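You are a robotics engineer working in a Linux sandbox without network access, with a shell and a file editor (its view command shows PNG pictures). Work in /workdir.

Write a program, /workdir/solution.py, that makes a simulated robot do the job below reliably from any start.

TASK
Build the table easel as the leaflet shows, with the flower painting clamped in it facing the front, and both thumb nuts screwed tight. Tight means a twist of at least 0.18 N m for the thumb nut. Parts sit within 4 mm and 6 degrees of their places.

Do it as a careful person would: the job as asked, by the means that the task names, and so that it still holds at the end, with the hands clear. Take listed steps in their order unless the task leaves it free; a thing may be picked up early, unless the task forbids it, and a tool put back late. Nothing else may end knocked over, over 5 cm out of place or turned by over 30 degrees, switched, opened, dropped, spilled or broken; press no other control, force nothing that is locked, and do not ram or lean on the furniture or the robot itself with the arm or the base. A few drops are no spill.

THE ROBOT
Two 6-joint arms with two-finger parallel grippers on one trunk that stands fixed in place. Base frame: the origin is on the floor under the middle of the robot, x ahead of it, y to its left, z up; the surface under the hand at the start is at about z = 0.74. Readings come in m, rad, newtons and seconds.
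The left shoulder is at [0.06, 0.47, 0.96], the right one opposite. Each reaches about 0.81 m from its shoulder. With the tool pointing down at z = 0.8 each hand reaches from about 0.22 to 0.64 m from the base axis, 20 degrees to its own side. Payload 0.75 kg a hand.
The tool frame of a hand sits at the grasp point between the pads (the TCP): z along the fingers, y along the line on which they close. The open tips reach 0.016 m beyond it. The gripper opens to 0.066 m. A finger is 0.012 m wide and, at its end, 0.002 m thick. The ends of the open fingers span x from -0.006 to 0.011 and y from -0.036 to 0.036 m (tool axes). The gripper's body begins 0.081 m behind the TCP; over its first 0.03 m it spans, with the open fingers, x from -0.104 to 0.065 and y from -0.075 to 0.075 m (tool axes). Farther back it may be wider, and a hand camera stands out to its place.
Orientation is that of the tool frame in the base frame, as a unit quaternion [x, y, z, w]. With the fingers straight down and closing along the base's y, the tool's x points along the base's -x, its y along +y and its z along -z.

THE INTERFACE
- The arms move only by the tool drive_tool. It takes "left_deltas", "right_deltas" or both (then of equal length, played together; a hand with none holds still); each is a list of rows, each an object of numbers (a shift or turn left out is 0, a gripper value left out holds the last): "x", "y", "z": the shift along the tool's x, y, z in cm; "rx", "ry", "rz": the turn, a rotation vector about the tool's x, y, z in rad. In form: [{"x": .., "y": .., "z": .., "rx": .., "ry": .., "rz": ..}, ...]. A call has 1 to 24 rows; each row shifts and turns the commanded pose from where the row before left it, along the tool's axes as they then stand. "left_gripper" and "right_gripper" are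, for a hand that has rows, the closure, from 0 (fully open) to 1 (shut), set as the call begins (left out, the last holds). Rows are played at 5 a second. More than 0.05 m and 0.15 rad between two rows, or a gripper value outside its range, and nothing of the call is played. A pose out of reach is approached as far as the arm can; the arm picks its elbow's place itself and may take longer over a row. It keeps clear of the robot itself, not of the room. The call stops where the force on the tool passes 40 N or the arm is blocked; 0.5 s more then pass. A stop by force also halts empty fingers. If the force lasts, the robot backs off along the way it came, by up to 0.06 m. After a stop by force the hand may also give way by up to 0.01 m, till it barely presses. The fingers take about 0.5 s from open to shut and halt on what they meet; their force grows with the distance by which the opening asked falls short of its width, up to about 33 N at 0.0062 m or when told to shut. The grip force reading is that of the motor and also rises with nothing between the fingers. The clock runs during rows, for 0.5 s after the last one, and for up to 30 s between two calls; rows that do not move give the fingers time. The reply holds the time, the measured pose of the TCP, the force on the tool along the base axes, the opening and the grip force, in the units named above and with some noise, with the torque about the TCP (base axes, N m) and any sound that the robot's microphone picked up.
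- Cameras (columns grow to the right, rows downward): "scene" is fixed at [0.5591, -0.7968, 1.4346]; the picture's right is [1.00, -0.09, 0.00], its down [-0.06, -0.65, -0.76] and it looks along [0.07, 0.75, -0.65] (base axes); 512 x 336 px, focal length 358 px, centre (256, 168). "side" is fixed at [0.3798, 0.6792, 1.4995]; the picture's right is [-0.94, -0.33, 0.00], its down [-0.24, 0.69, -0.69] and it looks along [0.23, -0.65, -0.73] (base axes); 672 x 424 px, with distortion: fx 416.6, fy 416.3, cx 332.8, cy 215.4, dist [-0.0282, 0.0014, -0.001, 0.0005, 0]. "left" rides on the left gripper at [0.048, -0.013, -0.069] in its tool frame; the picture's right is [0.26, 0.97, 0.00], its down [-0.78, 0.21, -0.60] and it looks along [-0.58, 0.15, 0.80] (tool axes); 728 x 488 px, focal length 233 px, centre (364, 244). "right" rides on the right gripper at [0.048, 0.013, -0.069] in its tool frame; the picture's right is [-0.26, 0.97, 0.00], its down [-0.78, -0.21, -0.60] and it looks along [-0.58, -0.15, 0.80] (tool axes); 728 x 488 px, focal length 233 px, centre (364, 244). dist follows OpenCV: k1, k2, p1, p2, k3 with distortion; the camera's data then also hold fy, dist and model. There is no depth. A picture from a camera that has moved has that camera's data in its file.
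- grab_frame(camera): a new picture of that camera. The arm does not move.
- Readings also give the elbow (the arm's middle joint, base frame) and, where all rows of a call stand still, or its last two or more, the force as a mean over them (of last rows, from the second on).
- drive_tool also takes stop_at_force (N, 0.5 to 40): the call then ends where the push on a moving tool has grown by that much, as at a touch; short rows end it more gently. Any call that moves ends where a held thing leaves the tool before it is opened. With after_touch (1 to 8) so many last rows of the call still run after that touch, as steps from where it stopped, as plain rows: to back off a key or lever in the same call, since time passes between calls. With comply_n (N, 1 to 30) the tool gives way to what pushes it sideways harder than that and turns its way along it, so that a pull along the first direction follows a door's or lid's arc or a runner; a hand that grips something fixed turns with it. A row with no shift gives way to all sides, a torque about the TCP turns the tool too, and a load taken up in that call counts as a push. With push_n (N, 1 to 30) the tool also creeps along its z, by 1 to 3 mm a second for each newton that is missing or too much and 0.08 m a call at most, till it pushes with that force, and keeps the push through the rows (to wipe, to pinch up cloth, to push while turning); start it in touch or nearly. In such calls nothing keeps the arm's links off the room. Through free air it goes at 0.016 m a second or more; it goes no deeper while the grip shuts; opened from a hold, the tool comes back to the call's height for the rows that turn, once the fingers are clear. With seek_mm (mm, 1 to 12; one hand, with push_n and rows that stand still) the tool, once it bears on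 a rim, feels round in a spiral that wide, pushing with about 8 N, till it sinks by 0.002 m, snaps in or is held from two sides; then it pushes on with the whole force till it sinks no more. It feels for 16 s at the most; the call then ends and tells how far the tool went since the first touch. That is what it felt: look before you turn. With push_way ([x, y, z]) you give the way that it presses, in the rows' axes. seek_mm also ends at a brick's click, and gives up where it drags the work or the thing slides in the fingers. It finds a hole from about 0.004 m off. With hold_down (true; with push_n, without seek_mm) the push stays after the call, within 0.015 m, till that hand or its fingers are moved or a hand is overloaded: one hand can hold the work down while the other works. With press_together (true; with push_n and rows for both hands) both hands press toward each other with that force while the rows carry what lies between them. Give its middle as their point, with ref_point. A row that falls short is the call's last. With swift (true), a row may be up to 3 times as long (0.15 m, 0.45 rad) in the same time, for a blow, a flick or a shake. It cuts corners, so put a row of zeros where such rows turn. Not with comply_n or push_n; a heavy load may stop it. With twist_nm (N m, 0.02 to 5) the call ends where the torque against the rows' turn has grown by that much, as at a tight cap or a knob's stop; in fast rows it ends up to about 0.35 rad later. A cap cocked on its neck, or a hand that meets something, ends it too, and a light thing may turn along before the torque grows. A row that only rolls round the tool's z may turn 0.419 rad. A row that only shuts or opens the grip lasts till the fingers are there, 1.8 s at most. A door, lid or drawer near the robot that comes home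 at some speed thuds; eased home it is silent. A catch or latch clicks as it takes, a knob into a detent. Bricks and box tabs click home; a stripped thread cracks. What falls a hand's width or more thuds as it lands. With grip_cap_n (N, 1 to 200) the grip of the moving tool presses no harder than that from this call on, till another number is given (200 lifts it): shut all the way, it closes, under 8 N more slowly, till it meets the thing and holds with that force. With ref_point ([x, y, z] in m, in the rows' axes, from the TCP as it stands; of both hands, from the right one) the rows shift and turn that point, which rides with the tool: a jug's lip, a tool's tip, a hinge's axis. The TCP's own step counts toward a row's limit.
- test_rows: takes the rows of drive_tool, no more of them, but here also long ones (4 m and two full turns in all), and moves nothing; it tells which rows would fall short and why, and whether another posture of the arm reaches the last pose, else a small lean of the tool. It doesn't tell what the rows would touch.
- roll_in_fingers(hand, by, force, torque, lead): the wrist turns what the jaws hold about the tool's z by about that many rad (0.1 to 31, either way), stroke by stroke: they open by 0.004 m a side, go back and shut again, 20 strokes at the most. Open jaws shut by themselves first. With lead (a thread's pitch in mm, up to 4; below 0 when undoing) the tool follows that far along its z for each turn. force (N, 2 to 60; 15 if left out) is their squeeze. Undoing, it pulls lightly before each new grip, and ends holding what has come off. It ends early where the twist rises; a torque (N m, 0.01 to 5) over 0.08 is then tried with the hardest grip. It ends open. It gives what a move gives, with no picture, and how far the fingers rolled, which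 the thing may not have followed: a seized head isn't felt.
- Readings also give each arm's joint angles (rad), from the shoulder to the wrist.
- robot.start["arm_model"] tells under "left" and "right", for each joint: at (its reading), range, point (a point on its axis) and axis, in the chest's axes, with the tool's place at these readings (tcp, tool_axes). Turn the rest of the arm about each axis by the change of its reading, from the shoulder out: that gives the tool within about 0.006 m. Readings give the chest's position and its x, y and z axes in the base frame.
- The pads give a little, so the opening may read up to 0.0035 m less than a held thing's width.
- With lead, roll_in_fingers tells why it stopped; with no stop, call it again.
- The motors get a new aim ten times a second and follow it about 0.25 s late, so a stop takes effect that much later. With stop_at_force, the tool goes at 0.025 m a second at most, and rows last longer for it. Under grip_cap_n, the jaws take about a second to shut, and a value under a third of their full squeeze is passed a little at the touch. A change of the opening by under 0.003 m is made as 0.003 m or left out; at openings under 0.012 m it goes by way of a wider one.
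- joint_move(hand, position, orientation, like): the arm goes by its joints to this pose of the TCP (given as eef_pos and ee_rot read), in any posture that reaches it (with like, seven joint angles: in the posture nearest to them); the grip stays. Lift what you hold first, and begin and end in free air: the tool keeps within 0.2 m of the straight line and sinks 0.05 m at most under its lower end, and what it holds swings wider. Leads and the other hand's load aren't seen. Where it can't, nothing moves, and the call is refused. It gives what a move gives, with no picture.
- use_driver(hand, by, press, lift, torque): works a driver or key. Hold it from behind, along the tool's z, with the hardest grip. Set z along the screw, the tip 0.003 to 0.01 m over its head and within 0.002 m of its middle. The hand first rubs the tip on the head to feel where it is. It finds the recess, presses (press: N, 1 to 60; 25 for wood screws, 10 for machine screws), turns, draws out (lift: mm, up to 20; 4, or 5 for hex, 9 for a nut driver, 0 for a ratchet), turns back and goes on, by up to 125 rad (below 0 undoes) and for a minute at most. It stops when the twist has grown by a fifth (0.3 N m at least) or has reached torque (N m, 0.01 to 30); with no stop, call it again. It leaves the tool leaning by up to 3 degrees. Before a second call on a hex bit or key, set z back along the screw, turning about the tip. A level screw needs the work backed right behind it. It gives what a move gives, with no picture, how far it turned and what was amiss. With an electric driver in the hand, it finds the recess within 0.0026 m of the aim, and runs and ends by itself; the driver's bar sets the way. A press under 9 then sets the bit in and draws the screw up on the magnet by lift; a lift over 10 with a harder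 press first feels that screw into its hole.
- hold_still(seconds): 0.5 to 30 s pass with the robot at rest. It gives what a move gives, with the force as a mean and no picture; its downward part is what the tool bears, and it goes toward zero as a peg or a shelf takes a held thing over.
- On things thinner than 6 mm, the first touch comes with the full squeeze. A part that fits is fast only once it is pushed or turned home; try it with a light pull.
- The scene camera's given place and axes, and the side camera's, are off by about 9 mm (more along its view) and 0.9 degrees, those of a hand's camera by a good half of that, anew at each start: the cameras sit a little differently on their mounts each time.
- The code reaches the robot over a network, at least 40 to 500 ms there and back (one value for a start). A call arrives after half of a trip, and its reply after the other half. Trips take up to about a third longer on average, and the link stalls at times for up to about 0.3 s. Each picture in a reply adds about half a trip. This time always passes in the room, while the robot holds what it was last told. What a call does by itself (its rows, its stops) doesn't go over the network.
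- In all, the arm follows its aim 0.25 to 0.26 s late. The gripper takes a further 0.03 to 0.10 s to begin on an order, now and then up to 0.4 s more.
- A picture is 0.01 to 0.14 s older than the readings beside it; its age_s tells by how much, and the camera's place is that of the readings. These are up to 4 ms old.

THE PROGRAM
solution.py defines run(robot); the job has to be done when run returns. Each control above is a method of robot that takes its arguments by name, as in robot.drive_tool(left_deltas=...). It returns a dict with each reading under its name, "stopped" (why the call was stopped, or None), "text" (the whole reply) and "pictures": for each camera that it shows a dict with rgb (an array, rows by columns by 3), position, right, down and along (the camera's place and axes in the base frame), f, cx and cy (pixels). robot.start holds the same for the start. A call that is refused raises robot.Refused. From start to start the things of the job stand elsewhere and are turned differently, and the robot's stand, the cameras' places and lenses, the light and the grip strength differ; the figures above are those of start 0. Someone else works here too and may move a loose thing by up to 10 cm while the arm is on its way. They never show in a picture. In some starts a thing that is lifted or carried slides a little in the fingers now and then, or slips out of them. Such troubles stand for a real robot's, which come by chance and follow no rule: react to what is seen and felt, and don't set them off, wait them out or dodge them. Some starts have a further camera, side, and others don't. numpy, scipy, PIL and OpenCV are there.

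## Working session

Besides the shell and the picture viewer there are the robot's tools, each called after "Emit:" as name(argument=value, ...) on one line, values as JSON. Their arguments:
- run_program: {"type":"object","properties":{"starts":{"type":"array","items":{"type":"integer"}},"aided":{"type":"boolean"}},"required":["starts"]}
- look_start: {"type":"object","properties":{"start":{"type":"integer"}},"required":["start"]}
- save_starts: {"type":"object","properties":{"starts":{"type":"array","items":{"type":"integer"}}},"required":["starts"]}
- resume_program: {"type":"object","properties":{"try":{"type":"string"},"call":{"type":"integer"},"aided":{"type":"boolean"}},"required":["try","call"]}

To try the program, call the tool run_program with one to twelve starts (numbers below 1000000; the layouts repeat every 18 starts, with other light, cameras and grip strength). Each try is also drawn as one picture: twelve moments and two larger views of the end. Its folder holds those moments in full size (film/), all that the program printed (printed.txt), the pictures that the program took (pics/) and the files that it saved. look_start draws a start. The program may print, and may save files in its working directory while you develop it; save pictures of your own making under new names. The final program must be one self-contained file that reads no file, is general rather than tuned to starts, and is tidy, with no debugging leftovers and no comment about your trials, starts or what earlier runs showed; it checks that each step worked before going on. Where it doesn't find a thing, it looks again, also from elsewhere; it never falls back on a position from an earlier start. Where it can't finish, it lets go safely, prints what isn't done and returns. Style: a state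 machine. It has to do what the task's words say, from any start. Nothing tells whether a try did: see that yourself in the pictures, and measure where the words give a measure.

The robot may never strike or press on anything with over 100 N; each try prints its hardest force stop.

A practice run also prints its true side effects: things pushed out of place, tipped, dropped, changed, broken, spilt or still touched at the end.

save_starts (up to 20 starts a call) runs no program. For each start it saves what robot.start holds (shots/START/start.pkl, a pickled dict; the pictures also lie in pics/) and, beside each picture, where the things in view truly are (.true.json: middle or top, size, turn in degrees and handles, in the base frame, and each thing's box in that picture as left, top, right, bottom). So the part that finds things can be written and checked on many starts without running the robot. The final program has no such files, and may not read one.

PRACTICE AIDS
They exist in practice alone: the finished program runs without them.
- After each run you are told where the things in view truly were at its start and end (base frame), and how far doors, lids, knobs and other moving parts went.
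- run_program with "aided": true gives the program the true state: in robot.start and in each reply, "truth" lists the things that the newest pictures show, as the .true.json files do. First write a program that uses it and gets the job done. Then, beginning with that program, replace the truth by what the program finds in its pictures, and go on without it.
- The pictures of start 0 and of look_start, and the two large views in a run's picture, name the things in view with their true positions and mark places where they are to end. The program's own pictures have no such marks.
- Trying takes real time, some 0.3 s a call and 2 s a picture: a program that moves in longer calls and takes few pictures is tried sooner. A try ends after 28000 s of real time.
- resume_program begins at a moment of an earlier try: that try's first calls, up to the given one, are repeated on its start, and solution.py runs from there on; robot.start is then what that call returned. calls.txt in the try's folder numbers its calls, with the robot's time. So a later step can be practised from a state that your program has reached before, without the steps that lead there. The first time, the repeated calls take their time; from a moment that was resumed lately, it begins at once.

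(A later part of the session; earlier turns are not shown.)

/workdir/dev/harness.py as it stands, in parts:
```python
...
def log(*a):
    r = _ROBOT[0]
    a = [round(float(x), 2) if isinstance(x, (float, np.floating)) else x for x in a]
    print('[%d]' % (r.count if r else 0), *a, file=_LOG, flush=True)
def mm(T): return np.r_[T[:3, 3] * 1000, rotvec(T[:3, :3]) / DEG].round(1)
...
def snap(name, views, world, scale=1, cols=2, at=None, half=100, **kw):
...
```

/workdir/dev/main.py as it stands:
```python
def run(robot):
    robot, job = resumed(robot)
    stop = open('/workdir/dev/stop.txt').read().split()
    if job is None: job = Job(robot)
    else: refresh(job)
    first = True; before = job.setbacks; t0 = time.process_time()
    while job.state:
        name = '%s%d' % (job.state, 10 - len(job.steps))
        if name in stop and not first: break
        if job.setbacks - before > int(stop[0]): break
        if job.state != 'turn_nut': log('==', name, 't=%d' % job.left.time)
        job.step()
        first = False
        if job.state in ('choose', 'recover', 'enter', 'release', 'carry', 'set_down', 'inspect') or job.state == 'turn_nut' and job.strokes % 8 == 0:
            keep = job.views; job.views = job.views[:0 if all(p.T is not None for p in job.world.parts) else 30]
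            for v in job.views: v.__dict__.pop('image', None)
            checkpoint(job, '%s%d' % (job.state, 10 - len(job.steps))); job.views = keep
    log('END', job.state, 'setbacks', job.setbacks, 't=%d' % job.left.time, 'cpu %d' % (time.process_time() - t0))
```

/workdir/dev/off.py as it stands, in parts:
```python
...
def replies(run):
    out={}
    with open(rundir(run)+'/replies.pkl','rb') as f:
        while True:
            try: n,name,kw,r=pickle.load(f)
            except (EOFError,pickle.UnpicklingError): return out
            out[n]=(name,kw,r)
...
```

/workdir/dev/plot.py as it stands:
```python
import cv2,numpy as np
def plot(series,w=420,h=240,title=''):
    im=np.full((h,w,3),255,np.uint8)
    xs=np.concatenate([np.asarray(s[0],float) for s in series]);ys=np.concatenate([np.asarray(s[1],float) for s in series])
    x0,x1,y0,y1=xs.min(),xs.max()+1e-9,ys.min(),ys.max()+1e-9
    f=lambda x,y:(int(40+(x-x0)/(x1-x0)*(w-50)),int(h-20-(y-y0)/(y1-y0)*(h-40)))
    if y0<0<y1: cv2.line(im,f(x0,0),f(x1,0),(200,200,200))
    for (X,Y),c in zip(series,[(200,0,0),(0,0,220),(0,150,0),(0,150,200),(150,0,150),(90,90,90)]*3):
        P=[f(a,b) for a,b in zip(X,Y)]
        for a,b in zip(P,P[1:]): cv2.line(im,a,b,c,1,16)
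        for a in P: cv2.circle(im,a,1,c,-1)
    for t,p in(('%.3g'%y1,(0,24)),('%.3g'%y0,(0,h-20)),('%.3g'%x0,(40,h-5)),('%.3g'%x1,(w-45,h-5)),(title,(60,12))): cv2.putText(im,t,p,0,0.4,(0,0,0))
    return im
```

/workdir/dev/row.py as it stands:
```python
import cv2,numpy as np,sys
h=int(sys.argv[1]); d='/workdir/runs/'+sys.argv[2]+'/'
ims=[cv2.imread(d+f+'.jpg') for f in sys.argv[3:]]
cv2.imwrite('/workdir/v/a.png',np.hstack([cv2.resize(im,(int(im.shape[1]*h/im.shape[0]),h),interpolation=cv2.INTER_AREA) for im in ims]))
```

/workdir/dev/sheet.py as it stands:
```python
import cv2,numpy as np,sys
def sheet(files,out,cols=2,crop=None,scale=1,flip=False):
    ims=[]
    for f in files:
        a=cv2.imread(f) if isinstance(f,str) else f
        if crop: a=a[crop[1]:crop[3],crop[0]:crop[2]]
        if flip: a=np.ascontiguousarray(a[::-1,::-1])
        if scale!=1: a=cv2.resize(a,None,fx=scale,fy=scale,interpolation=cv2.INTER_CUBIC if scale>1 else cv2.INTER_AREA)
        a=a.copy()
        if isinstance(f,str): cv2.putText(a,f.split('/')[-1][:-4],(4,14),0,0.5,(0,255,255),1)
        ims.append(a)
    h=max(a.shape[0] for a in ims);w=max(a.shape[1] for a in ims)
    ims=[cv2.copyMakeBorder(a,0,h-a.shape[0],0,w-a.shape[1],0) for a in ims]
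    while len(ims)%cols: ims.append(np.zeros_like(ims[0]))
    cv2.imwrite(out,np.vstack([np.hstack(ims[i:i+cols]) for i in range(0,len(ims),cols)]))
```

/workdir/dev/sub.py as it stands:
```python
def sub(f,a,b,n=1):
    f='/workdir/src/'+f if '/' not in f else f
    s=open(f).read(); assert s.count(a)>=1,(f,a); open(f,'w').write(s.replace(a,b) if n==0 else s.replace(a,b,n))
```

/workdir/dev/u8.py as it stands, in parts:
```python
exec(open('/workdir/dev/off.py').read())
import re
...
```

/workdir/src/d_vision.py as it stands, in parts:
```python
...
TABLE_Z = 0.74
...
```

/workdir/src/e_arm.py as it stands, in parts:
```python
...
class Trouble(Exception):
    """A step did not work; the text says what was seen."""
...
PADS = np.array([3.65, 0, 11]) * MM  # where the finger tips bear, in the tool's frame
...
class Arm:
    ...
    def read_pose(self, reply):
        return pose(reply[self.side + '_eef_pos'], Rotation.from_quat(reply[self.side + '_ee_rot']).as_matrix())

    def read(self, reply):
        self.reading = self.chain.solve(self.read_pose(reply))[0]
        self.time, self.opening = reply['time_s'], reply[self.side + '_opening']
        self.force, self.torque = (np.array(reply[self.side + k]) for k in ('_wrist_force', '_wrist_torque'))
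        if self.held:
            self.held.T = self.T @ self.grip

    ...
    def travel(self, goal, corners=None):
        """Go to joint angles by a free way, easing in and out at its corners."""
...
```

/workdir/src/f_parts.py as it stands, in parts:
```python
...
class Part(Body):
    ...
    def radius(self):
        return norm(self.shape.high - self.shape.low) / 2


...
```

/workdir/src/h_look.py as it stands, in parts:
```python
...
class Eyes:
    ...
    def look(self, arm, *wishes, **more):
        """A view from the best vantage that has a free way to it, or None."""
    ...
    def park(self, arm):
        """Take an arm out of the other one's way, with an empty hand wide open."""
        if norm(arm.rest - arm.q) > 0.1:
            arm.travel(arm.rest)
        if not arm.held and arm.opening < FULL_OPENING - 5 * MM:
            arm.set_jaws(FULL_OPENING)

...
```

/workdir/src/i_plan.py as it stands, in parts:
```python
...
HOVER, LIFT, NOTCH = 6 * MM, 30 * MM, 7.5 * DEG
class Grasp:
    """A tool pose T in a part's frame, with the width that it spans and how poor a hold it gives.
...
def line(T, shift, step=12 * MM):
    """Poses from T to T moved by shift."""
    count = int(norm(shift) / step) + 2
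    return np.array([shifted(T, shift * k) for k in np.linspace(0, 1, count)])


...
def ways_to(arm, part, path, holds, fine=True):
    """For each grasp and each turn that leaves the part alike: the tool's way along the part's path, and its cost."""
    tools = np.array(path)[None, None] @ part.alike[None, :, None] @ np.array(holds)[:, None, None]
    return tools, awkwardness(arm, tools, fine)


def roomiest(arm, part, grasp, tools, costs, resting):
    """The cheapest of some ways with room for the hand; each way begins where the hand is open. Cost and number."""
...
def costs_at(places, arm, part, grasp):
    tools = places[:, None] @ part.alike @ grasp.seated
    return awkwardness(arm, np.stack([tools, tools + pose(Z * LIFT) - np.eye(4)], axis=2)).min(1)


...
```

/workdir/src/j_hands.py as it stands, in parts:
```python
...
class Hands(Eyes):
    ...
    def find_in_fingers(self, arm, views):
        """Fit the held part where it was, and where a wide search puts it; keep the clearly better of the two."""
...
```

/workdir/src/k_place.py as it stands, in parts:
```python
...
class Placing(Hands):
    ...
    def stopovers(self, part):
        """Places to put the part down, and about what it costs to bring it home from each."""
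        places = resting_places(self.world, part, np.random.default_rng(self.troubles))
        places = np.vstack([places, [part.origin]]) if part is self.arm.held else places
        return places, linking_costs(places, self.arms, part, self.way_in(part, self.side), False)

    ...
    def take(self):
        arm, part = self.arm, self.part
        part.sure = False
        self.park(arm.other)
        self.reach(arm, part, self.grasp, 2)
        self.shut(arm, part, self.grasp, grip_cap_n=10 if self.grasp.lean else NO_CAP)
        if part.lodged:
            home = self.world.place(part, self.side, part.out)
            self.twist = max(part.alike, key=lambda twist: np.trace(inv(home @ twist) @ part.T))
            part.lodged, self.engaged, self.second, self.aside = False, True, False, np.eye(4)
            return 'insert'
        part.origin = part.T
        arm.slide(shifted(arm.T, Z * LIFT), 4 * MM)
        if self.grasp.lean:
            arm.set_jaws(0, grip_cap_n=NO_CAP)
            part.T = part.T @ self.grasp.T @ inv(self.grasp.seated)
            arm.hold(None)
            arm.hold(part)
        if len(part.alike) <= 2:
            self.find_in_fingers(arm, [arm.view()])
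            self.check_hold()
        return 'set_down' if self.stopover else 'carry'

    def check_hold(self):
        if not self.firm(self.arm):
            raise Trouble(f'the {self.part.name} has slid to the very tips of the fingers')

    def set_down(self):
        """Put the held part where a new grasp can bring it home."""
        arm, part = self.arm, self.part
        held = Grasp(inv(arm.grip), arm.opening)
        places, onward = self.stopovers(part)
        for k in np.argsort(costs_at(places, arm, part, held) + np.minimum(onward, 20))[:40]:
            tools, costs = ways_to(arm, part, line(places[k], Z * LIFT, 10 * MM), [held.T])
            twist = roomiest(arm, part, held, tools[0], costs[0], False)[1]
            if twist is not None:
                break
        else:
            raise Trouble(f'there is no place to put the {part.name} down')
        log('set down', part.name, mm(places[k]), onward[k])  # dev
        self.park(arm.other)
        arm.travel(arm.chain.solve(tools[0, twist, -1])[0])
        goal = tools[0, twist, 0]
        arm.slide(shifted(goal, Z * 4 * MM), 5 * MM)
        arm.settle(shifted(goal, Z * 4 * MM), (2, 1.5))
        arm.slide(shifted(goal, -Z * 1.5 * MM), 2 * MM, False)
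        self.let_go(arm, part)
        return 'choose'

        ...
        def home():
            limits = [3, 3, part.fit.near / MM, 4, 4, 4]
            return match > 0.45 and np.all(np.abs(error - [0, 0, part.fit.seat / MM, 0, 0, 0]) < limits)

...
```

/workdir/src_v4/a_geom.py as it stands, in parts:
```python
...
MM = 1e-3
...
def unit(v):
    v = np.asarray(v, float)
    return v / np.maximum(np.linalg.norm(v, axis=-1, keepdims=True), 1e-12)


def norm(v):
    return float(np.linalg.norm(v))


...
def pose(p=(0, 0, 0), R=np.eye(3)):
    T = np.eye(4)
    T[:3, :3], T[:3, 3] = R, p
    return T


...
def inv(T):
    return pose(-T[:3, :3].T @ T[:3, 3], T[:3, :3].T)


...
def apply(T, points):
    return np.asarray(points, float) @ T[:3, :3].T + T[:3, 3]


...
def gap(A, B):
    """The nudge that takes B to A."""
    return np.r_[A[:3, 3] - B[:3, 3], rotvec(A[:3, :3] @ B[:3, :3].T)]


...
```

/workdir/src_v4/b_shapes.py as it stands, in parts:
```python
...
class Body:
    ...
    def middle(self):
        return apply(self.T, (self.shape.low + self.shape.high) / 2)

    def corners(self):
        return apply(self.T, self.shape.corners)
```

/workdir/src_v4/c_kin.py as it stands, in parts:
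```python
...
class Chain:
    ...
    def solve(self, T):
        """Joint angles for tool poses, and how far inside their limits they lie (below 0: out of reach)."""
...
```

```bash
cd /workdir && cat > /tmp/t2.py <<'EOF'
exec(open('/workdir/dev/off.py').read())
for run,n in (('022_start0',97),('045_start14',405),('048_start41',631),('050_start105',395),('050_start106',1247)):
    R=replies(run)
    print(run)
    for k in range(n-5,n+1):
        name,kw,r=R[k]
        side=[s for s in ('left','right') if s+'_deltas' in kw]
        if side: s=side[0]; print('  ',k,name,s,len(kw[s+'_deltas']),'t',r['time_s'],np.array(r[s+'_eef_pos'])*1000,r[s+'_opening'],r['stopped'], [ (k2,r[k2]) for k2 in r if 'sound' in k2 or 'hear' in k2])
        else: print('  ',k,name)
EOF
python /tmp/t2.py | cut -c1-220; sed -n '/^\[124[0-9]\]/p;/^\[125[0-9]\]/p' runs/050_start106/log.txt | head -20
```

```text
022_start0
   92 drive_tool right 6 t 289.5 [ 554.9 -264.8  775.9] 0.0381 None []
   93 drive_tool right 3 t 291.1 [ 554.9 -264.5  776. ] 0.0208 None []
   94 drive_tool right 11 t 294.0 [ 554.3 -265.2  802.1] 0.0208 None []
   95 grab_frame
   96 hold_still
   97 drive_tool right 24 t 297.8 [ 545.  -270.6  839.7] 0.0 stopped in row 4 (right hand): the held thing left the tool; the commanded pose is now the measured one []
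045_start14
   400 grab_frame
   401 drive_tool left 7 t 883.7 [507.7 405.2 776.5] 0.0656 None []
   402 grab_frame
   403 drive_tool left 7 t 886.4 [507.5 389.3 767.1] 0.0656 None []
   404 drive_tool left 6 t 888.5 [507.5 389.3 767. ] 0.0506 None []
   405 drive_tool left 11 t 891.7 [506.5 388.8 795.8] 0.0 stopped in row 11 (left hand): the held thing left the tool; the commanded pose is now the measured one []
048_start41
   626 drive_tool left 6 t 1320.9 [550.2 463.5 764. ] 0.0213 None []
   627 drive_tool left 11 t 1323.9 [550.3 463.8 791.6] 0.0213 None []
   628 grab_frame
   629 hold_still
   630 grab_frame
   631 drive_tool left 24 t 1328.2 [570.  409.3 851.1] 0.0 stopped in row 6 (left hand): the held thing left the tool; the commanded pose is now the measured one []
050_start105
   390 drive_tool left 6 t 829.0 [440.7 323.4 772. ] 0.0504 None []
   391 drive_tool left 11 t 831.9 [440.  323.9 800.6] 0.0504 None []
   392 grab_frame
   393 hold_still
   394 grab_frame
   395 drive_tool left 24 t 837.1 [442.  337.7 885.3] 0.0 stopped in row 8 (left hand): the held thing left the tool; the commanded pose is now the measured one []
050_start106
   1242 drive_tool right 10 t 3129.3 [ 590.9 -105.7 1046.3] 0.0416 None []
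   1243 grab_frame
   1244 drive_tool right 3 t 3131.8 [ 589.3 -106.8 1032. ] 0.0416 None []
   1245 drive_tool right 3 t 3133.3 [ 586.5 -105.6 1028.7] 0.0416 None []
   1246 drive_tool right 3 t 3134.8 [ 587.3 -106.3 1029.2] 0.0416 None []
   1247 drive_tool right 17 t 3140.7 [ 575.3  -96.2 1016.2] 0.0 stopped in row 15 (right hand): the held thing left the tool; the commanded pose is now the measured one []
[1240] turn 3 89.29 28.0 0.28 0.29 False 3122
[1241] STOP drive_tool stopped in row 11 (right hand): the torque grew by the amount asked; the commanded pose is now the measured one
[1242] turn 4 22.91 27.6 -0.08 0.22 True 3129
[1243] locate thumb nut -1 0.57 85 [-1.1 -1.3  2.3  2.4 -3.2  0.2]
[1247] STOP drive_tool stopped in row 15 (right hand): the held thing left the tool; the commanded pose is now the measured one
[1248] turn 5 85.81 0.0 0.03 2.09 False 3146
[1248] TROUBLE a stroke on the thumb nut failed: the fingers missed it
[1248] == recover10 t=3145
[1253] sight [0.63, 0.63, 0.63]
[1253] easel [566.4 -38.6 740.2   0.1   0.1  21.9] [ 1.1 -1.3  0.3  0.   0.1  0.2]
[1254] == choose10 t=3160
[1254] == grip_nut10 t=3160
[1254] stroke right 13 52.58
```

```bash
cd /workdir && sed -n '/^\[1[12][0-9][0-9]\]/p' runs/050_start106/log.txt | tail -75 | cut -c1-200
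```

```text
[1110] locate thumb nut -1 0.75 104 [-0.2 -1.   3.2 -0.4  0.3 -0.3]
[1114] turn 14 89.71 27.6 0.08 2.93 False 2764
[1118] turn 15 89.59 27.6 0.09 2.68 False 2776
[1121] turn 16 89.81 27.4 0.07 2.43 False 2787
[1123] locate thumb nut -1 0.57 101 [-0.4 -1.   2.2  1.2 -1.6 -0.1]
[1129] turn 17 90.17 27.6 0.08 1.92 False 2804
[1133] turn 18 89.71 27.6 0.07 1.67 False 2816
[1137] turn 19 90.11 27.6 0.09 1.42 False 2828
[1139] locate thumb nut -1 0.74 95 [-0.7 -0.8  1.6  0.3 -0.4 -0.2]
[1144] turn 20 90.06 27.4 0.05 1.31 False 2844
[1149] turn 21 89.66 27.6 0.1 1.06 False 2860
[1153] turn 22 89.87 27.4 0.1 0.81 False 2874
[1155] locate thumb nut -1 0.72 103 [-0.3 -0.2  0.8  0.4 -0.7 -0.1]
[1161] turn 23 89.58 27.6 0.08 0.54 False 2894
[1166] turn 24 90.01 27.6 0.2 0.29 False 2910
[1170] STOP drive_tool stopped in row 8 (right hand): the torque grew by the amount asked; the commanded pose is now the measured one
[1171] turn 25 15.83 27.6 -0.14 0.24 True 2921
[1173] locate thumb nut -1 0.69 121 [-0.   0.   0.5  0.8 -0.6 -0.2]
[1180] == choose10 t=2946
[1180] == see_pin10 t=2946
[1183] sight [0.67, 0.66, 0.67]
[1183] pin -1 right 0.68 0.0 [-11.9 -11.8   1.6] ([0.6], ([0.558, -0.037], -67.0))
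[1185] == choose10 t=2963
[1185] == see_pin10 t=2963
[1188] sight [0.72, 0.73, 0.73]
[1188] pin 1 left 0.81 1.5 [-8.5 10.1  1.2] ([2.2], ([0.558, -0.037], -67.0))
[1188] == press_pin10 t=2974
[1188] poke 1 right 2.01 [-0.  0. -1.  0.  1.  0.  1.  0. -0.]
[1198]   poke 10.0 [-10.1   0.6  -0.1]
[1199]   poke 7.5 [-7.4 -0.2  0.6]
[1200]   poke 5.0 [-5.3  0.8  0.1]
[1201]   poke 2.5 [-3.2  0.9 -0.2]
[1202]   poke 0.0 [-1.2  2.3 -0.4]
[1203]   stir 1.5 [-1.2  2.4 -0.9]
[1204]   stir 3.0 [ 0.4  1.9 -0.7]
[1205]   stir 3.0 [ 1.1  2.1 -0.4]
[1206]   stir 4.5 [ 2.5  2.4 -0.4]
[1210] == see_pin10 t=3034
[1213] sight [0.43, 0.62, 0.6]
[1213] pin 1 left 0.77 0.0 [-10.7   8.8   0.7] ([-0.3], ([0.56, -0.036], -68.0))
[1215] == choose10 t=3057
[1215] == grip_nut10 t=3057
[1215] stroke right 13 52.34
[1219] locate thumb nut -1 0.82 65 [-0.3 -0.7  0.5 -0.4  0.1 -0.1]
[1221] locate thumb nut -1 0.73 68 [-0.9 -1.1  0.6 -0.3  0.7 -0. ]
[1226] STOP drive_tool stopped in row 10 (right hand): the torque grew by the amount asked; the commanded pose is now the measured one
[1227] turn 1 18.35 27.6 -0.17 0.55 True 3084
[1228] locate thumb nut -1 0.47 86 [-0.4 -0.5  0.8 -1.5 -0.   0. ]
[1234] turn 2 90.64 28.0 0.24 0.53 False 3104
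[1240] turn 3 89.29 28.0 0.28 0.29 False 3122
[1241] STOP drive_tool stopped in row 11 (right hand): the torque grew by the amount asked; the commanded pose is now the measured one
[1242] turn 4 22.91 27.6 -0.08 0.22 True 3129
[1243] locate thumb nut -1 0.57 85 [-1.1 -1.3  2.3  2.4 -3.2  0.2]
[1247] STOP drive_tool stopped in row 15 (right hand): the held thing left the tool; the commanded pose is now the measured one
[1248] turn 5 85.81 0.0 0.03 2.09 False 3146
[1248] TROUBLE a stroke on the thumb nut failed: the fingers missed it
[1248] == recover10 t=3145
[1253] sight [0.63, 0.63, 0.63]
[1253] easel [566.4 -38.6 740.2   0.1   0.1  21.9] [ 1.1 -1.3  0.3  0.   0.1  0.2]
[1254] == choose10 t=3160
[1254] == grip_nut10 t=3160
[1254] stroke right 13 52.58
[1262] locate thumb nut -1 0.84 91 [-0.1 -0.4  0.5  0.1 -0.3 -0. ]
[1265] locate thumb nut -1 0.85 96 [-0.2 -0.4  0.5  0.   0.  -0.1]
[1272] turn 1 90.59 24.8 0.13 0.22 False 3214
[1274] locate thumb nut -1 0.87 96 [-0.7 -0.8  0.7 -0.3  0.3  0.5]
[1280] turn 2 90.32 28.0 0.28 0.41 False 3235
[1282] STOP drive_tool stopped in row 11 (right hand): the torque grew by the amount asked; the commanded pose is now the measured one
[1283] turn 3 25.02 27.6 -0.06 0.34 True 3244
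[1285] locate thumb nut -1 0.83 112 [-0.2 -0.5  0.5 -0.3 -0.7 -0.6]
[1289] STOP drive_tool stopped in row 11 (right hand): the torque grew by the amount asked; the commanded pose is now the measured one
[1290] turn 4 25.69 27.6 -0.05 0.47 True 3257
[1292] locate thumb nut -1 0.78 112 [-0.1 -0.2  0.8  1.1 -1.4 -0.2]
[1298] == choose10 t=3280
[1298] == see_pin10 t=3280
```

```bash
cd /workdir && cat > /tmp/e1.py <<'EOF'
exec(open('/workdir/dev/sub.py').read())
sub('k_place.py','''        if len(part.alike) <= 2:
            self.find_in_fingers(arm, [arm.view()])
            self.check_hold()
        return 'set_down' if self.stopover else 'carry'
''','''        if len(part.alike) <= 2:
            views = [arm.view()]
            if self.find_in_fingers(arm, views) < 0.4:
                toward = unit(arm.other.chain.shoulder - part.middle()) + 0.6 * Z
                view = self.look(arm.other, part.corners(), 0.28, toward, 0.6, but=[part], floor=TABLE_Z + 0.1)
                self.find_in_fingers(arm, views + [view] * bool(view))
                snap('held', views + [view] * bool(view), self.world, 2)  # dev
            self.check_hold()
        return 'set_down' if self.stopover else 'carry'
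''')
sub('k_place.py','''        """Put the held part where a new grasp can bring it home."""
        arm, part = self.arm, self.part
        held = Grasp(inv(arm.grip), arm.opening)
        places, onward = self.stopovers(part)
        for k in np.argsort(costs_at(places, arm, part, held) + np.minimum(onward, 20))[:40]:
            tools, costs = ways_to(arm, part, line(places[k], Z * LIFT, 10 * MM), [held.T])
            twist = roomiest(arm, part, held, tools[0], costs[0], False)[1]
            if twist is not None:
                break
        else:
            raise Trouble(f'there is no place to put the {part.name} down')
        log('set down', part.name, mm(places[k]), onward[k])  # dev
        self.park(arm.other)
        arm.travel(arm.chain.solve(tools[0, twist, -1])[0])
        goal = tools[0, twist, 0]
''','''        """Put the held part where a new grasp can bring it home. If it droops, what it is put on may level it."""
        arm, part, options = self.arm, self.part, []
        places, onward = self.stopovers(part)
        now = inv(arm.grip)
        for T in (now, pose(apply(now, PADS), self.grasp.seated[:3, :3]) @ pose(-PADS)):
            held, droop = Grasp(T, arm.opening), norm(gap(T, now)[3:]) * 2 * part.radius()
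            costs = costs_at(places, arm, part, held) + np.minimum(onward, 20) + droop / LIFT
            options += [(costs[k], places[k], held, droop) for k in np.argsort(costs)[:40]]
        for _, place, held, droop in sorted(options, key=lambda o: o[0]):
            tools, costs = ways_to(arm, part, line(place, Z * (LIFT + droop), 10 * MM), [held.T])
            twist = roomiest(arm, part, held, tools[0], costs[0], False)[1]
            if twist is not None:
                break
        else:
            raise Trouble(f'there is no place to put the {part.name} down')
        log('set down', part.name, mm(place), _, droop / MM)  # dev
        self.park(arm.other)
        arm.travel(arm.chain.solve(tools[0, twist, -1])[0])
        arm.grip, goal = inv(held.T), tools[0, twist, 0]
''')
EOF
python /tmp/e1.py; cat dev/build.sh; grep -n "def corners" -A4 src/b_shapes.py; cat src/b_shapes.py src/c_kin.py
```

```text
#!/bin/bash
# build.sh            -> final (lines ending in "# dev" removed)
# build.sh dev/main.py -> with harness
cd /workdir
if [ $# -gt 0 ]; then cat src/*.py dev/harness.py dev/draw.py "$@" > solution.py; else cat src/*.py | grep -v '# dev$' > solution.py; fi
python -m py_compile solution.py && wc -l solution.py
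99:    def corners(self):
100-        return apply(self.T, self.shape.corners)


# ---------------------------------------------------------------- solids

WOOD, BOARD, TABLE, BLACK, RED, STEEL, HOLE, WHITE, KNOB, UNKNOWN = range(10)
COLOURS = np.array([[205, 162, 112], [80, 59, 45], [120, 120, 120], [40, 38, 36], [185, 50, 52], [140, 133, 128],
                    [45, 31, 20], [260, 245, 235], [66, 64, 65], [140, 135, 130]], float)


class Solid:
    """A convex piece of one material, from its corners in mm."""

    def __init__(self, corners, material, lines=True):
        v = np.asarray(corners, float) * MM
        eq = ConvexHull(v).equations
        planes = eq[np.unique(np.round(eq, 5), axis=0, return_index=True)[1]]
        on = np.abs(v @ planes[:, :3].T + planes[:, 3]) < 1e-6
        self.corners, self.planes, self.material, self.edges = v, planes, material, []
        for a in range(len(v) if lines else 0):
            for b in range(a):
                both = np.flatnonzero(on[a] & on[b])
                if len(both) == 2:
                    self.edges.append((v[a], v[b], planes[both[0], :3], planes[both[1], :3]))


def box(x, y, z, material=WOOD):
    return Solid([(a, b, c) for a in x for b in y for c in z], material)


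def stack(levels, material=WOOD):
    """A bar along z from rows of (z, half x, half y)."""
    return Solid([(a * hx, b * hy, z) for z, hx, hy in levels for a in (-1, 1) for b in (-1, 1)], material)


def rod(levels, material, at=(0, 0), axis=2, sides=20):
    """A round piece from rows of (place along the axis, radius)."""
    a = np.arange(sides) * 2 * np.pi / sides
    rings = [np.c_[at[0] + r * np.cos(a), at[1] + r * np.sin(a), np.full(sides, h)] for h, r in levels]
    return Solid(np.roll(np.vstack(rings), axis + 1, axis=1), material)


class Shape:
    """A union of solids, with points along its edges."""

    def __init__(self, solids, step=1.0 * MM):
        self.solids = solids
        self.planes = np.vstack([s.planes for s in solids])
        sizes = [len(s.planes) for s in solids]
        self.first = np.cumsum([0] + sizes[:-1])
        self.owner = np.repeat(np.arange(len(solids)), sizes)
        self.material = np.array([s.material for s in solids])
        self.corners = np.vstack([s.corners for s in solids])
        self.low, self.high = self.corners.min(0), self.corners.max(0)
        self.edges = np.array([e for s in solids for e in s.edges]).reshape(-1, 4, 3)
        counts = np.ceil(np.linalg.norm(self.edges[:, 1] - self.edges[:, 0], axis=1) / step).astype(int)
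        self.edge = np.repeat(np.arange(len(counts)), counts)
        self.share = np.concatenate([(np.arange(n) + 0.5) / n for n in counts] + [[]])
        e = self.edges[self.edge]
        self.points = e[:, 0] + self.share[:, None] * (e[:, 1] - e[:, 0])
        self.steps = (e[:, 1] - e[:, 0]) / counts[self.edge, None]
        self.normals = e[:, 2:]
        self.smooth = np.sum(e[:, 2] * e[:, 3], axis=1) > 0.88
        self.hull = self.points[np.unique(np.round(self.points / (10 * MM)), axis=0, return_index=True)[1]]

    def cast(self, origin, rays):
        """For each ray: how far it goes, and the normal and material that it meets."""
        far, normal, material = np.full(len(rays), np.inf), np.zeros((len(rays), 3)), np.zeros(len(rays), int)
        safe = np.where(np.abs(rays) < 1e-9, 1e-9, rays)
        a, b = (self.low - origin) / safe, (self.high - origin) / safe
        near = np.flatnonzero(np.maximum(np.minimum(a, b).max(1), 0) <= np.maximum(a, b).min(1))
        if len(near):
            slope = rays[near] @ self.planes[:, :3].T
            slope[np.abs(slope) < 1e-9] = 1e-9
            t = -(self.planes[:, :3] @ origin + self.planes[:, 3]) / slope
            entering = np.where(slope < 0, t, -np.inf)
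            enter = np.maximum.reduceat(entering, self.first, axis=1)
            leave = np.minimum.reduceat(np.where(slope > 0, t, np.inf), self.first, axis=1)
            enter[(enter > leave) | (enter < 0)] = np.inf
            solid = enter.argmin(1)
            face = np.where(self.owner == solid[:, None], entering, -np.inf).argmax(1)
            far[near], normal[near], material[near] = enter.min(1), self.planes[face, :3], self.material[solid]
        return far, normal, material

    def distance(self, points):
        """A lower bound of each point's distance, below 0 inside."""
        d = points @ self.planes[:, :3].T + self.planes[:, 3]
        return np.maximum.reduceat(d, self.first, axis=1).min(1)


class Body:
    """A shape at a pose; T is None while nobody knows where it is."""

    def __init__(self, name, shape, T=None):
        self.name, self.shape, self.T = name, shape, T

    def middle(self):
        return apply(self.T, (self.shape.low + self.shape.high) / 2)

    def corners(self):
        return apply(self.T, self.shape.corners)


# ---------------------------------------------------------------- an arm's kinematics

def about(axis, angle):
    """Rotation matrices about a coordinate axis for an array of angles."""
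    i, j = (axis + 1) % 3, (axis + 2) % 3
    R = np.zeros(np.shape(angle) + (3, 3))
    R[..., axis, axis] = 1
    R[..., i, i] = R[..., j, j] = np.cos(angle)
    R[..., j, i] = np.sin(angle)
    R[..., i, j] = -np.sin(angle)
    return R


class Chain:
    """Waist, shoulder, elbow, forearm roll, wrist pitch and wrist roll, as the robot's arm model gives them."""

    USED = [0, 1, 3, 4, 5, 6]

    def __init__(self, model, chest):
        at, limits, point, axis = (np.array(model[k])[self.USED] for k in ('at', 'range', 'point', 'axis'))
        tool = np.array(model['tool_axes']).T
        upper, fore = point[2] - point[1], point[4] - point[2]
        self.shoulder = point[1] + chest
        self.upper, self.fore, self.hand = norm(upper), norm(fore), norm(model['tcp'] - point[4])
        self.sign = np.sign([axis[0, 2], 1, 1, axis[3] @ fore, 1, axis[5] @ tool[:, 2]])
        self.low, self.high = np.sort(limits * self.sign[:, None]).T + np.outer([1, -1], [5, 1.5, 2, 9, 6, 7]) * DEG
        self.low[2], self.low[4] = 0.5, 12 * DEG
        self.crook = np.arctan2(upper[:2] @ unit(fore[:2]), upper[2]) - at[1]
        self.flange = np.eye(3)
        self.flange = np.round(self.tool(at * self.sign)[:3, :3].T @ tool)

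    def joints(self, q):
        """The places of the elbow and the wrist, and the forearm's axes."""
        waist = about(2, q[..., 0])
        forearm = waist @ about(1, q[..., 1] + q[..., 2])
        elbow = self.shoulder + self.upper * (waist @ about(1, q[..., 1] + self.crook))[..., 2]
        return elbow, elbow + self.fore * forearm[..., 2], forearm

    def tool(self, q):
        _, wrist, forearm = self.joints(q)
        T = np.zeros(q.shape[:-1] + (4, 4))
        T[..., :3, :3] = forearm @ about(2, q[..., 3]) @ about(1, q[..., 4]) @ about(2, q[..., 5]) @ self.flange
        T[..., :3, 3], T[..., 3, 3] = wrist + self.hand * T[..., :3, 2], 1
        return T

    def jacobian(self, q, point):
        """How a point that rides on the tool shifts and turns with each joint."""
        elbow, wrist, forearm = self.joints(q)
        axes = np.array([Z, forearm[:, 1], forearm[:, 1], forearm[:, 2], forearm @ about(2, q[3])[:, 1],
                         self.tool(q)[:3, 2]])
        centres = np.array([self.shoulder, self.shoulder, elbow, wrist, wrist, wrist])
        return np.vstack([np.cross(axes, point - centres).T, axes.T])

    def solve(self, T):
        """Joint angles for tool poses, and how far inside their limits they lie (below 0: out of reach)."""
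        w = T[..., :3, 3] - self.hand * T[..., :3, 2] - self.shoulder
        span = np.linalg.norm(w, axis=-1)
        cosine = (span ** 2 - self.upper ** 2 - self.fore ** 2) / (2 * self.upper * self.fore)
        bend = np.arccos(np.clip(cosine, -1, 1))
        lean = np.arctan2(np.hypot(w[..., 0], w[..., 1]), w[..., 2])
        lean = lean - np.arctan2(self.fore * np.sin(bend), self.upper + self.fore * np.cos(bend))
        waist = np.arctan2(w[..., 1], w[..., 0])
        R = about(1, -lean - bend) @ about(2, -waist) @ T[..., :3, :3] @ self.flange.T
        q = np.stack([waist, lean - self.crook, bend + self.crook, np.arctan2(R[..., 1, 2], R[..., 0, 2]),
                      np.arccos(np.clip(R[..., 2, 2], -1, 1)), np.arctan2(R[..., 2, 1], -R[..., 2, 0])], axis=-1)
        return q, np.minimum(q - self.low, self.high - q).min(-1)
```

```bash
cd /workdir && dev/build.sh dev/main.py && cat dev/stop.txt
```

```text
2682 solution.py
4 take5
```

Emit:
resume_program(try="050_start104", call=459, aided=true)

```text
start 104: the program ran to its end; ended at 1207 s after 83 calls; force stops 0; side effects: none; picture: runs/053_start104/film.png
truly, at the start (base frame, m): easel upright middle [0.553, -0.296, 0.763], turned -177.0 degrees; stop pin middle [0.521, -0.293, 0.754], turned 43.0 degrees; easel upright middle [0.617, -0.293, 0.763], turned -177.0 degrees; stop pin middle [0.448, -0.244, 0.765], turned 172.0 degrees; easel ledge middle [0.487, 0.232, 0.761], turned 82.0 degrees; flower painting middle [0.687, 0.278, 0.808], turned -87.0 degrees; canvas clamp middle [0.572, 0.273, 0.757], turned -87.0 degrees; head rail middle [0.638, 0.276, 0.755], turned -87.0 degrees; thumb nut middle [0.489, -0.343, 0.756], turned -130.0 degrees; thumb nut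 middle [0.488, -0.392, 0.756], turned 93.0 degrees; upright board middle [0.545, -0.296, 0.754], turned -87.0 degrees; easel base middle [0.594, -0.005, 0.765], turned -90.0 degrees
truly, at the end (base frame, m): easel upright middle [0.539, 0.064, 0.875], turned -64.0 degrees; stop pin middle [0.586, -0.046, 0.815], turned -64.0 degrees; easel upright middle [0.592, -0.044, 0.875], turned -64.0 degrees; stop pin middle [0.532, 0.061, 0.815], turned -53.0 degrees; easel ledge middle [0.559, 0.007, 0.834], turned -64.0 degrees; flower painting middle [0.687, 0.278, 0.808], turned -87.0 degrees; canvas clamp middle [0.572, 0.273, 0.757], turned -87.0 degrees; head rail middle [0.638, 0.276, 0.755], turned -87.0 degrees; thumb nut middle [0.489, -0.343, 0.756], turned -130.0 degrees; thumb nut middle [0.488, -0.392, 0.756], turned 93.0 degrees; rail board middle [0.582, 0.273, 0.754], turned -87.0 degrees; cork ring middle [0.759, 0.305, 0.744], turned 90.0 degrees; cork ring middle [0.744, 0.225, 0.744], turned 90.0 degrees; roller core middle [0.869, 0.315, 0.804], turned -90.0 degrees; blue print cap middle [0.829, 0.225, 0.746], turned -5.0 degrees; roller axle middle [0.824, 0.605, 0.763], turned 180.0 degrees
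```

```bash
cd /workdir && grep -v "  in " runs/053_start104/log.txt | cut -c1-170; ls runs/053_start104 | grep jpg
```

```text
[459] resumed /workdir/runs/050_start104/cp_0459_choose4@10590_4602_2747_8778_3848_-3886_10434.pkl 4
[459] == choose4 t=1056
[459] plan ledge left 1.5 inf 0 [-7.5 84.  14. ] [ 0.   0.5 -0.9  1.   0.   0.   0.  -0.9 -0.5]
[459] == take4 t=1056
[463]   confirm [0.0, 0.93]
[463] reach ledge 0.93 [ 0.1 -1.3 -0.5] [ 1.  -1.9  0.6  0.1  0.4 -0.2]
[465]   confirm [0.0, 0.69, 0.64]
[465] reach ledge 0.69 [0.2 0.1 0. ] [-0.6 -0.2 -1.   0.   0.  -0. ]
[466] at grasp [-0.1 -0.4 -0.7 -0.   0.  -0.1]
[467] shut 50.5 33.3
[469] hold [0.64, 0.52] 159 [-0.4  0.2 -0.3  0.1 -0.1  0.3]
[470] == carry4 t=1081
[471] glance 0.96 [-1.1  1.4 -1.1]
[471] carry 0.08 0 [-30.8  19.4  86.2 -58.6  34.   71.7]
[471] raised 5
[476] == align4 t=1108
[478] hold [0.78, 0.75] 229 [-0.   0.   0.1  0.1  0.6 -0.2]
[478] see [ -0.5  -2.2 232.9   1.1   0.6  -1. ] ba96/143 up74/150 up75/221 st82/31 le78/225 50.5
[482] hold [0.78, 0.75] 259 [-0.   0.   0.1 -0.2 -0.1  0. ]
[482] see [  0.1  -0.5 189.8   0.1  -0.1  -0.2] ba96/138 up73/163 up82/209 st79/31 le77/250 50.5
[484] hold [0.81, 0.76] 258 [ 0.  -0.   0.1 -0.   0.1  0. ]
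[484] see [  0.3  -0.4 189.4   0.1  -0.1  -0.2] ba95/139 up71/164 up81/211 st76/31 le80/251 50.5
[485] == enter4 t=1114
[497] see [ -0.1   0.  150.   -0.1   0.1  -0. ] ba94/169 up76/124 up78/160 st77/56 le89/359 50.5
[497] == insert4 t=1132
[517] see [-0.   0.1 40.5  0.2 -0.2  0.1] ba89/242 up80/236 up80/135 st54/52 st85/45 le87/338 50.5
[524] see [ 0.  -0.4  3.   0.1 -0.  -0.1] ba63/266 up87/248 up86/155 st80/17 le77/343 50.5
[529] == release4 t=1173
[531] == check4 t=1177
[533] locate ledge 0 0.85 341 [-0.  -0.  -0.4 -0.   2.6 -0. ]
[537] == choose5 t=1193
[537] == spot5 t=1193
[541] spot painting 0.84 [-0.2  0.  -0.7] 0.76
[542] == choose5 t=1204
[542] plan painting left 8.73 8.37 8 [  0.  80. 105.] [ 0.  -0.5  0.9 -1.  -0.2 -0.1  0.2 -0.8 -0.5]
[542] END take setbacks 0 t=1204 cpu 13
0463_reach.jpg
0465_reach.jpg
0478_see.jpg
0482_see.jpg
0484_see.jpg
0497_see.jpg
0517_see.jpg
0524_see.jpg
0533_check.jpg
0541_spot.jpg
```

Emit:
resume_program(try="051_start104", call=479, aided=true)

```text
start 104: the program ran to its end; ended at 1368 s after 119 calls; force stops 0; side effects: none; picture: runs/054_start104/film.png
truly, at the start (base frame, m): easel upright middle [0.553, -0.296, 0.763], turned -177.0 degrees; stop pin middle [0.521, -0.293, 0.754], turned 43.0 degrees; easel upright middle [0.617, -0.293, 0.763], turned -177.0 degrees; stop pin middle [0.448, -0.244, 0.765], turned 172.0 degrees; easel ledge middle [0.487, 0.232, 0.761], turned 82.0 degrees; flower painting middle [0.687, 0.278, 0.808], turned -87.0 degrees; canvas clamp middle [0.572, 0.273, 0.757], turned -87.0 degrees; head rail middle [0.638, 0.276, 0.755], turned -87.0 degrees; thumb nut middle [0.489, -0.343, 0.756], turned -130.0 degrees; thumb nut middle [0.488, -0.392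, 0.756], turned 93.0 degrees; upright board middle [0.545, -0.296, 0.754], turned -87.0 degrees; easel base middle [0.594, -0.005, 0.765], turned -90.0 degrees
truly, at the end (base frame, m): easel upright middle [0.538, 0.064, 0.876], turned -64.0 degrees; stop pin middle [0.586, -0.046, 0.815], turned -64.0 degrees; easel upright middle [0.592, -0.044, 0.876], turned -64.0 degrees; stop pin middle [0.532, 0.061, 0.815], turned -50.0 degrees; easel ledge middle [0.559, 0.007, 0.834], turned -64.0 degrees; flower painting middle [0.687, 0.278, 0.808], turned -87.0 degrees; canvas clamp middle [0.572, 0.273, 0.757], turned -87.0 degrees; head rail middle [0.638, 0.276, 0.755], turned -87.0 degrees; thumb nut middle [0.489, -0.343, 0.756], turned -130.0 degrees; thumb nut middle [0.488, -0.392, 0.756], turned 93.0 degrees; rail board middle [0.582, 0.273, 0.754], turned -87.0 degrees; cork ring middle [0.759, 0.305, 0.744], turned 90.0 degrees; cork ring middle [0.744, 0.225, 0.744], turned 90.0 degrees; roller core middle [0.869, 0.315, 0.804], turned -90.0 degrees; blue print cap middle [0.829, 0.225, 0.746], turned -5.0 degrees; violet print cap middle [0.759, 0.135, 0.746], turned -90.0 degrees
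```

```bash
cd /workdir && grep -v "  in " runs/054_start104/log.txt | cut -c1-170; ls runs/054_start104 | grep jpg
```

```text
[479] resumed /workdir/runs/051_start104/cp_0479_set_down4@11125_5138_947_10412_5433_-1045_10195.pkl 17
[479] == set_down4 t=1112
[479] set down ledge [510.  287.5 746.9   0.    0.   -0.1] 4.78 99.69
[489] == choose4 t=1150
[489] == spot4 t=1150
[493] spot ledge 1.02 [-0.6  4.1  1.3] 0.32
[494] == choose4 t=1159
[494] plan ledge left 1.71 inf 0 [-7.5 92.  14. ] [ 0.   0.5 -0.9  1.  -0.   0.  -0.  -0.9 -0.5]
[494] == take4 t=1159
[498]   confirm [0.0, 0.93]
[498] reach ledge 0.93 [ 0.1 -1.2 -0.2] [ 0.5 -2.4 -1.5  0.2  0.3  0.1]
[500]   confirm [0.0, 0.73, 0.67]
[500] reach ledge 0.73 [-0.2  0.8  0.2] [ 0.5  0.3  0.4  0.1 -0.1 -0.3]
[501] at grasp [ 0.6 -0.5  0.4 -0.1 -0.1  0. ]
[502] shut 50.5 32.5
[504] hold [0.65, 0.54] 133 [-0.3 -0.5  0.5  0.2  0.4 -0.2]
[505] == carry4 t=1183
[506] glance 0.97 [-1.2  1.7 -1.1]
[506] carry 2.3 0 [-30.   17.5  89.8 -62.   33.8  76.6]
[506] raised 5
[512] == align4 t=1213
[514] hold [0.47, 0.63] 245 [-0.4  0.1 -0.  -0.7  9.2 -0.2]
[514] see [ -2.2   4.4 223.7   9.2  -0.7  -0.7] ba98/158 up65/118 up79/226 st86/35 le62/198 50.5
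[518] hold [0.73, 0.67] 277 [-0.1  0.   0.3  0.   0.2 -0. ]
[518] see [  0.1   1.  187.6   0.    0.2  -0.2] ba98/156 up69/128 up79/211 st78/35 le72/277 50.5
[520] hold [0.82, 0.76] 274 [0.  0.  0.  0.1 0.  0.1]
[520] see [ -0.3   1.3 187.1   0.1   0.1  -0.3] ba97/160 up65/128 up76/214 st82/32 le81/275 50.5
[526] hold [0.75, 0.72] 276 [-0.  -0.  -0.1 -0.2  0.1 -0.1]
[526] see [  2.2  -0.5 189.8  -0.4  -0.2   0.6] ba97/159 up67/128 up76/212 st81/34 le74/276 50.5
[527] == enter4 t=1228
[540] see [  0.5  -0.5 151.1   0.2  -0.    0.2] ba96/158 up60/99 up79/181 st89/36 le84/400 50.5
[540] == insert4 t=1245
[560] see [ 0.4 -0.1 45.1  0.  -0.2  0. ] ba89/246 up80/217 up75/151 st60/55 st88/47 le81/382 50.5
[569] see [ 0.4 -0.4  0.3  0.3 -0.4  0.1] ba71/289 up83/195 up86/157 st42/35 le76/369 50.5
[573] == release4 t=1287
[575] == check4 t=1291
[577] locate ledge 0 0.84 300 [ 0.1 -0.1 -0.6  0.4  2.6  0.2]
[581] == choose5 t=1308
[581] == see_pin5 t=1308
[584] sight [0.71, 0.72, 0.71]
[584] pin -1 right 0.89 0.25 [ -9.4 -10.3   2.9] ([0.2], ([0.561, 0.008], -64.0))
[586] == choose5 t=1326
[586] == see_pin5 t=1326
[589] sight [0.7, 0.7, 0.69]
[589] pin 1 left 0.77 0.5 [-8.9  9.7  0.8] ([1.8], ([0.561, 0.008], -64.0))
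[591] == choose5 t=1349
[591] == spot5 t=1349
[597] spot painting 1.01 [-0.1  0.3 -0.3] 0.82
[598] == choose5 t=1365
[598] plan painting left 11.54 8.84 -12 [  0.  80. 105.] [-0.   0.3 -1.   1.   0.2  0.1  0.3 -0.9 -0.3]
[598] END take setbacks 4 t=1365 cpu 22
0493_spot.jpg
0498_reach.jpg
0500_reach.jpg
0514_see.jpg
0518_see.jpg
0520_see.jpg
0526_see.jpg
0540_see.jpg
0560_see.jpg
0569_see.jpg
0577_check.jpg
0584_pin.jpg
0589_pin.jpg
0597_spot.jpg
```

```bash
cd /workdir; echo "4 carry4 carry7 carry0 carry1 carry5 set_down5" > dev/stop.txt; dev/build.sh dev/main.py; sed -i 's/if self.find_in_fingers(arm, views) < 0.4:/if self.find_in_fingers(arm, views) < 1.4:/' solution.py; ls runs/050_start101 | grep -E "cp_.*choose[47]"; ls runs/050_start107 | grep -E "cp_.*choose4"
```

```text
2682 solution.py
cp_0367_choose4@8273_3748_3884_10425_3820_-3940_10412.pkl
cp_0372_choose4@8497_3785_3871_10430_3819_-3933_10425.pkl
cp_0377_choose4@8672_3792_3873_10443_3796_-3929_10410.pkl
cp_0382_choose4@8779_3563_1692_8724_3801_-3929_10423.pkl
cp_0606_choose7@13050_3756_3850_10446_3812_-3929_10407.pkl
cp_0612_choose7@13202_4977_1665_8419_3815_-3932_10415.pkl
cp_0350_choose4@7756_3928_3919_10401_3913_-3906_10416.pkl
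cp_0355_choose4@7919_3930_3920_10409_3895_-3908_10393.pkl
cp_0360_choose4@8131_3926_3917_10396_3890_-3918_10390.pkl
cp_0365_choose4@8236_4094_2360_8677_3892_-3921_10391.pkl
cp_0470_choose4@10109_4299_-4_8768_3895_-3924_10413.pkl
cp_0474_choose4@10276_5776_1122_8812_3897_-3925_10413.pkl
cp_0482_choose4@10597_5277_1558_8709_3896_-3927_10416.pkl
cp_0490_choose4@10854_4503_1628_8284_3896_-3928_10417.pkl
cp_0497_choose4@11094_3937_3928_10405_5166_-1351_8866.pkl
cp_0502_choose4@11240_3936_3930_10408_5681_-1326_8447.pkl
cp_0509_choose4@11444_3487_2759_8408_3895_-3922_10396.pkl
cp_0520_choose4@11861_4794_-124_8459_3887_-3923_10402.pkl
cp_0527_choose4@12086_5342_2892_8540_3888_-3926_10406.pkl
cp_0533_choose4@12272_3925_3909_10411_3813_-524_8495.pkl
cp_0542_choose4@12573_5970_1689_8529_3884_-3913_10404.pkl
cp_0550_choose4@12821_3872_2772_8412_3883_-3917_10406.pkl
cp_0556_choose4@13010_3936_3915_10424_4552_-3161_8338.pkl
cp_0562_choose4@13161_3937_3915_10431_6495_-899_8441.pkl
cp_0567_choose4@13276_3938_3916_10434_6060_-4014_8359.pkl
cp_0575_choose4@13554_5812_3887_8474_3887_-3915_10417.pkl
cp_0585_choose4@13912_4756_80_8544_3884_-3912_10425.pkl
cp_0590_choose4@14030_3291_530_8520_3883_-3912_10426.pkl
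cp_0595_choose4@14132_3741_-189_8447_3883_-3912_10427.pkl
cp_0603_choose4@14376_3935_3919_10413_5915_-1309_8487.pkl
```

Emit:
resume_program(try="050_start101", call=612, aided=true)

```text
start 101: the program ran to its end; ended at 1356 s after 15 calls; force stops 0; side effects: easel rail is still touched; picture: runs/055_start101/film.png
truly, at the start (base frame, m): easel upright middle [0.516, -0.319, 0.763], turned 178.0 degrees; stop pin middle [0.399, -0.281, 0.757], turned -124.0 degrees; easel upright middle [0.58, -0.321, 0.763], turned 178.0 degrees; stop pin middle [0.48, -0.196, 0.765], turned 159.0 degrees; easel ledge middle [0.413, 0.18, 0.761], turned -89.0 degrees; flower painting middle [0.609, 0.182, 0.808], turned -89.0 degrees; canvas clamp middle [0.494, 0.181, 0.757], turned -89.0 degrees; head rail middle [0.561, 0.182, 0.755], turned -89.0 degrees; thumb nut middle [0.446, -0.341, 0.756], turned 88.0 degrees; thumb nut middle [0.427, -0.462, 0.754], turned 134.0 degrees; upright board middle [0.508, -0.318, 0.754], turned -92.0 degrees; easel base middle [0.544, -0.055, 0.765], turned -90.0 degrees; rail board middle [0.505, 0.181, 0.754], turned -89.0 degrees; violet bottle cap middle [0.681, -0.184, 0.746], turned -21.0 degrees; white bottle cap middle [0.709, -0.119, 0.746], turned 77.0 degrees; yellow bottle cap middle [0.744, -0.185, 0.746], turned -99.0 degrees
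truly, at the end (base frame, m): easel upright middle [0.508, 0.01, 0.876], turned -77.0 degrees; stop pin middle [0.502, 0.009, 0.815], turned -61.0 degrees; easel upright middle [0.535, -0.107, 0.876], turned -77.0 degrees; stop pin middle [0.529, -0.108, 0.815], turned -95.0 degrees; easel ledge middle [0.514, -0.05, 0.834], turned -77.0 degrees; flower painting middle [0.504, -0.053, 0.894], turned -77.0 degrees; canvas clamp middle [0.513, -0.051, 0.957], turned -77.0 degrees; head rail middle [0.559, 0.182, 0.782], turned -89.0 degrees; thumb nut middle [0.446, -0.341, 0.756], turned 88.0 degrees; thumb nut middle [0.427, -0.462, 0.754], turned 134.0 degrees; rail board middle [0.504, 0.181, 0.754], turned -89.0 degrees; cork ring middle [0.709, 0.255, 0.744], turned 90.0 degrees; cork ring middle [0.694, 0.175, 0.744], turned 90.0 degrees; easel base middle [0.517, -0.049, 0.765], turned -77.0 degrees; violet print cap middle [0.709, 0.085, 0.746], turned -90.0 degrees; blue print cap middle [0.779, 0.175, 0.746], turned -5.0 degrees
```

```bash
cd /workdir && d=$(ls -d runs/055*); grep -v "  in " $d/log.txt | cut -c1-170; ls $d | grep jpg
```

```text
[612] resumed /workdir/runs/050_start101/cp_0612_choose7@13202_4977_1665_8419_3815_-3932_10415.pkl 3
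[612] == choose7 t=1318
[612] plan head rail left 2.21 inf 0 [  0. -75.  10.] [ 0.   0.5 -0.9  1.   0.   0.   0.  -0.9 -0.5]
[612] == take7 t=1318
[616]   confirm [0.0, 0.83]
[616] reach head rail 0.83 [-1.2  1.5 -1.4] [-2.   0.9 -4.2 -0.1 -0.1 -0.1]
[618]   confirm [0.0, 0.57, 0.55]
[618] reach head rail 0.57 [-0.1  0.2  0. ] [ 0.3 -0.9  0.6 -0.1 -0.2 -0. ]
[620] at grasp [ 0.1  0.3  0.2 -0.   0.3 -0.3]
[621] shut 20.9 33.1
[623] hold [0.39, 0.17, 0.09] 60 [-0.1 -0.1  0.8 -0.5  0.1  0.1]
[626] hold [0.89, 0.76] 209 [ 0.3  0.2  1.1  0.1  0.5 -0.5]
[627] END carry setbacks 0 t=1354 cpu 1
0616_reach.jpg
0618_reach.jpg
0626_held.jpg
```

```bash
cd /workdir && python dev/row.py 500 055_start101 0626_held
```

```text
(no output)
```

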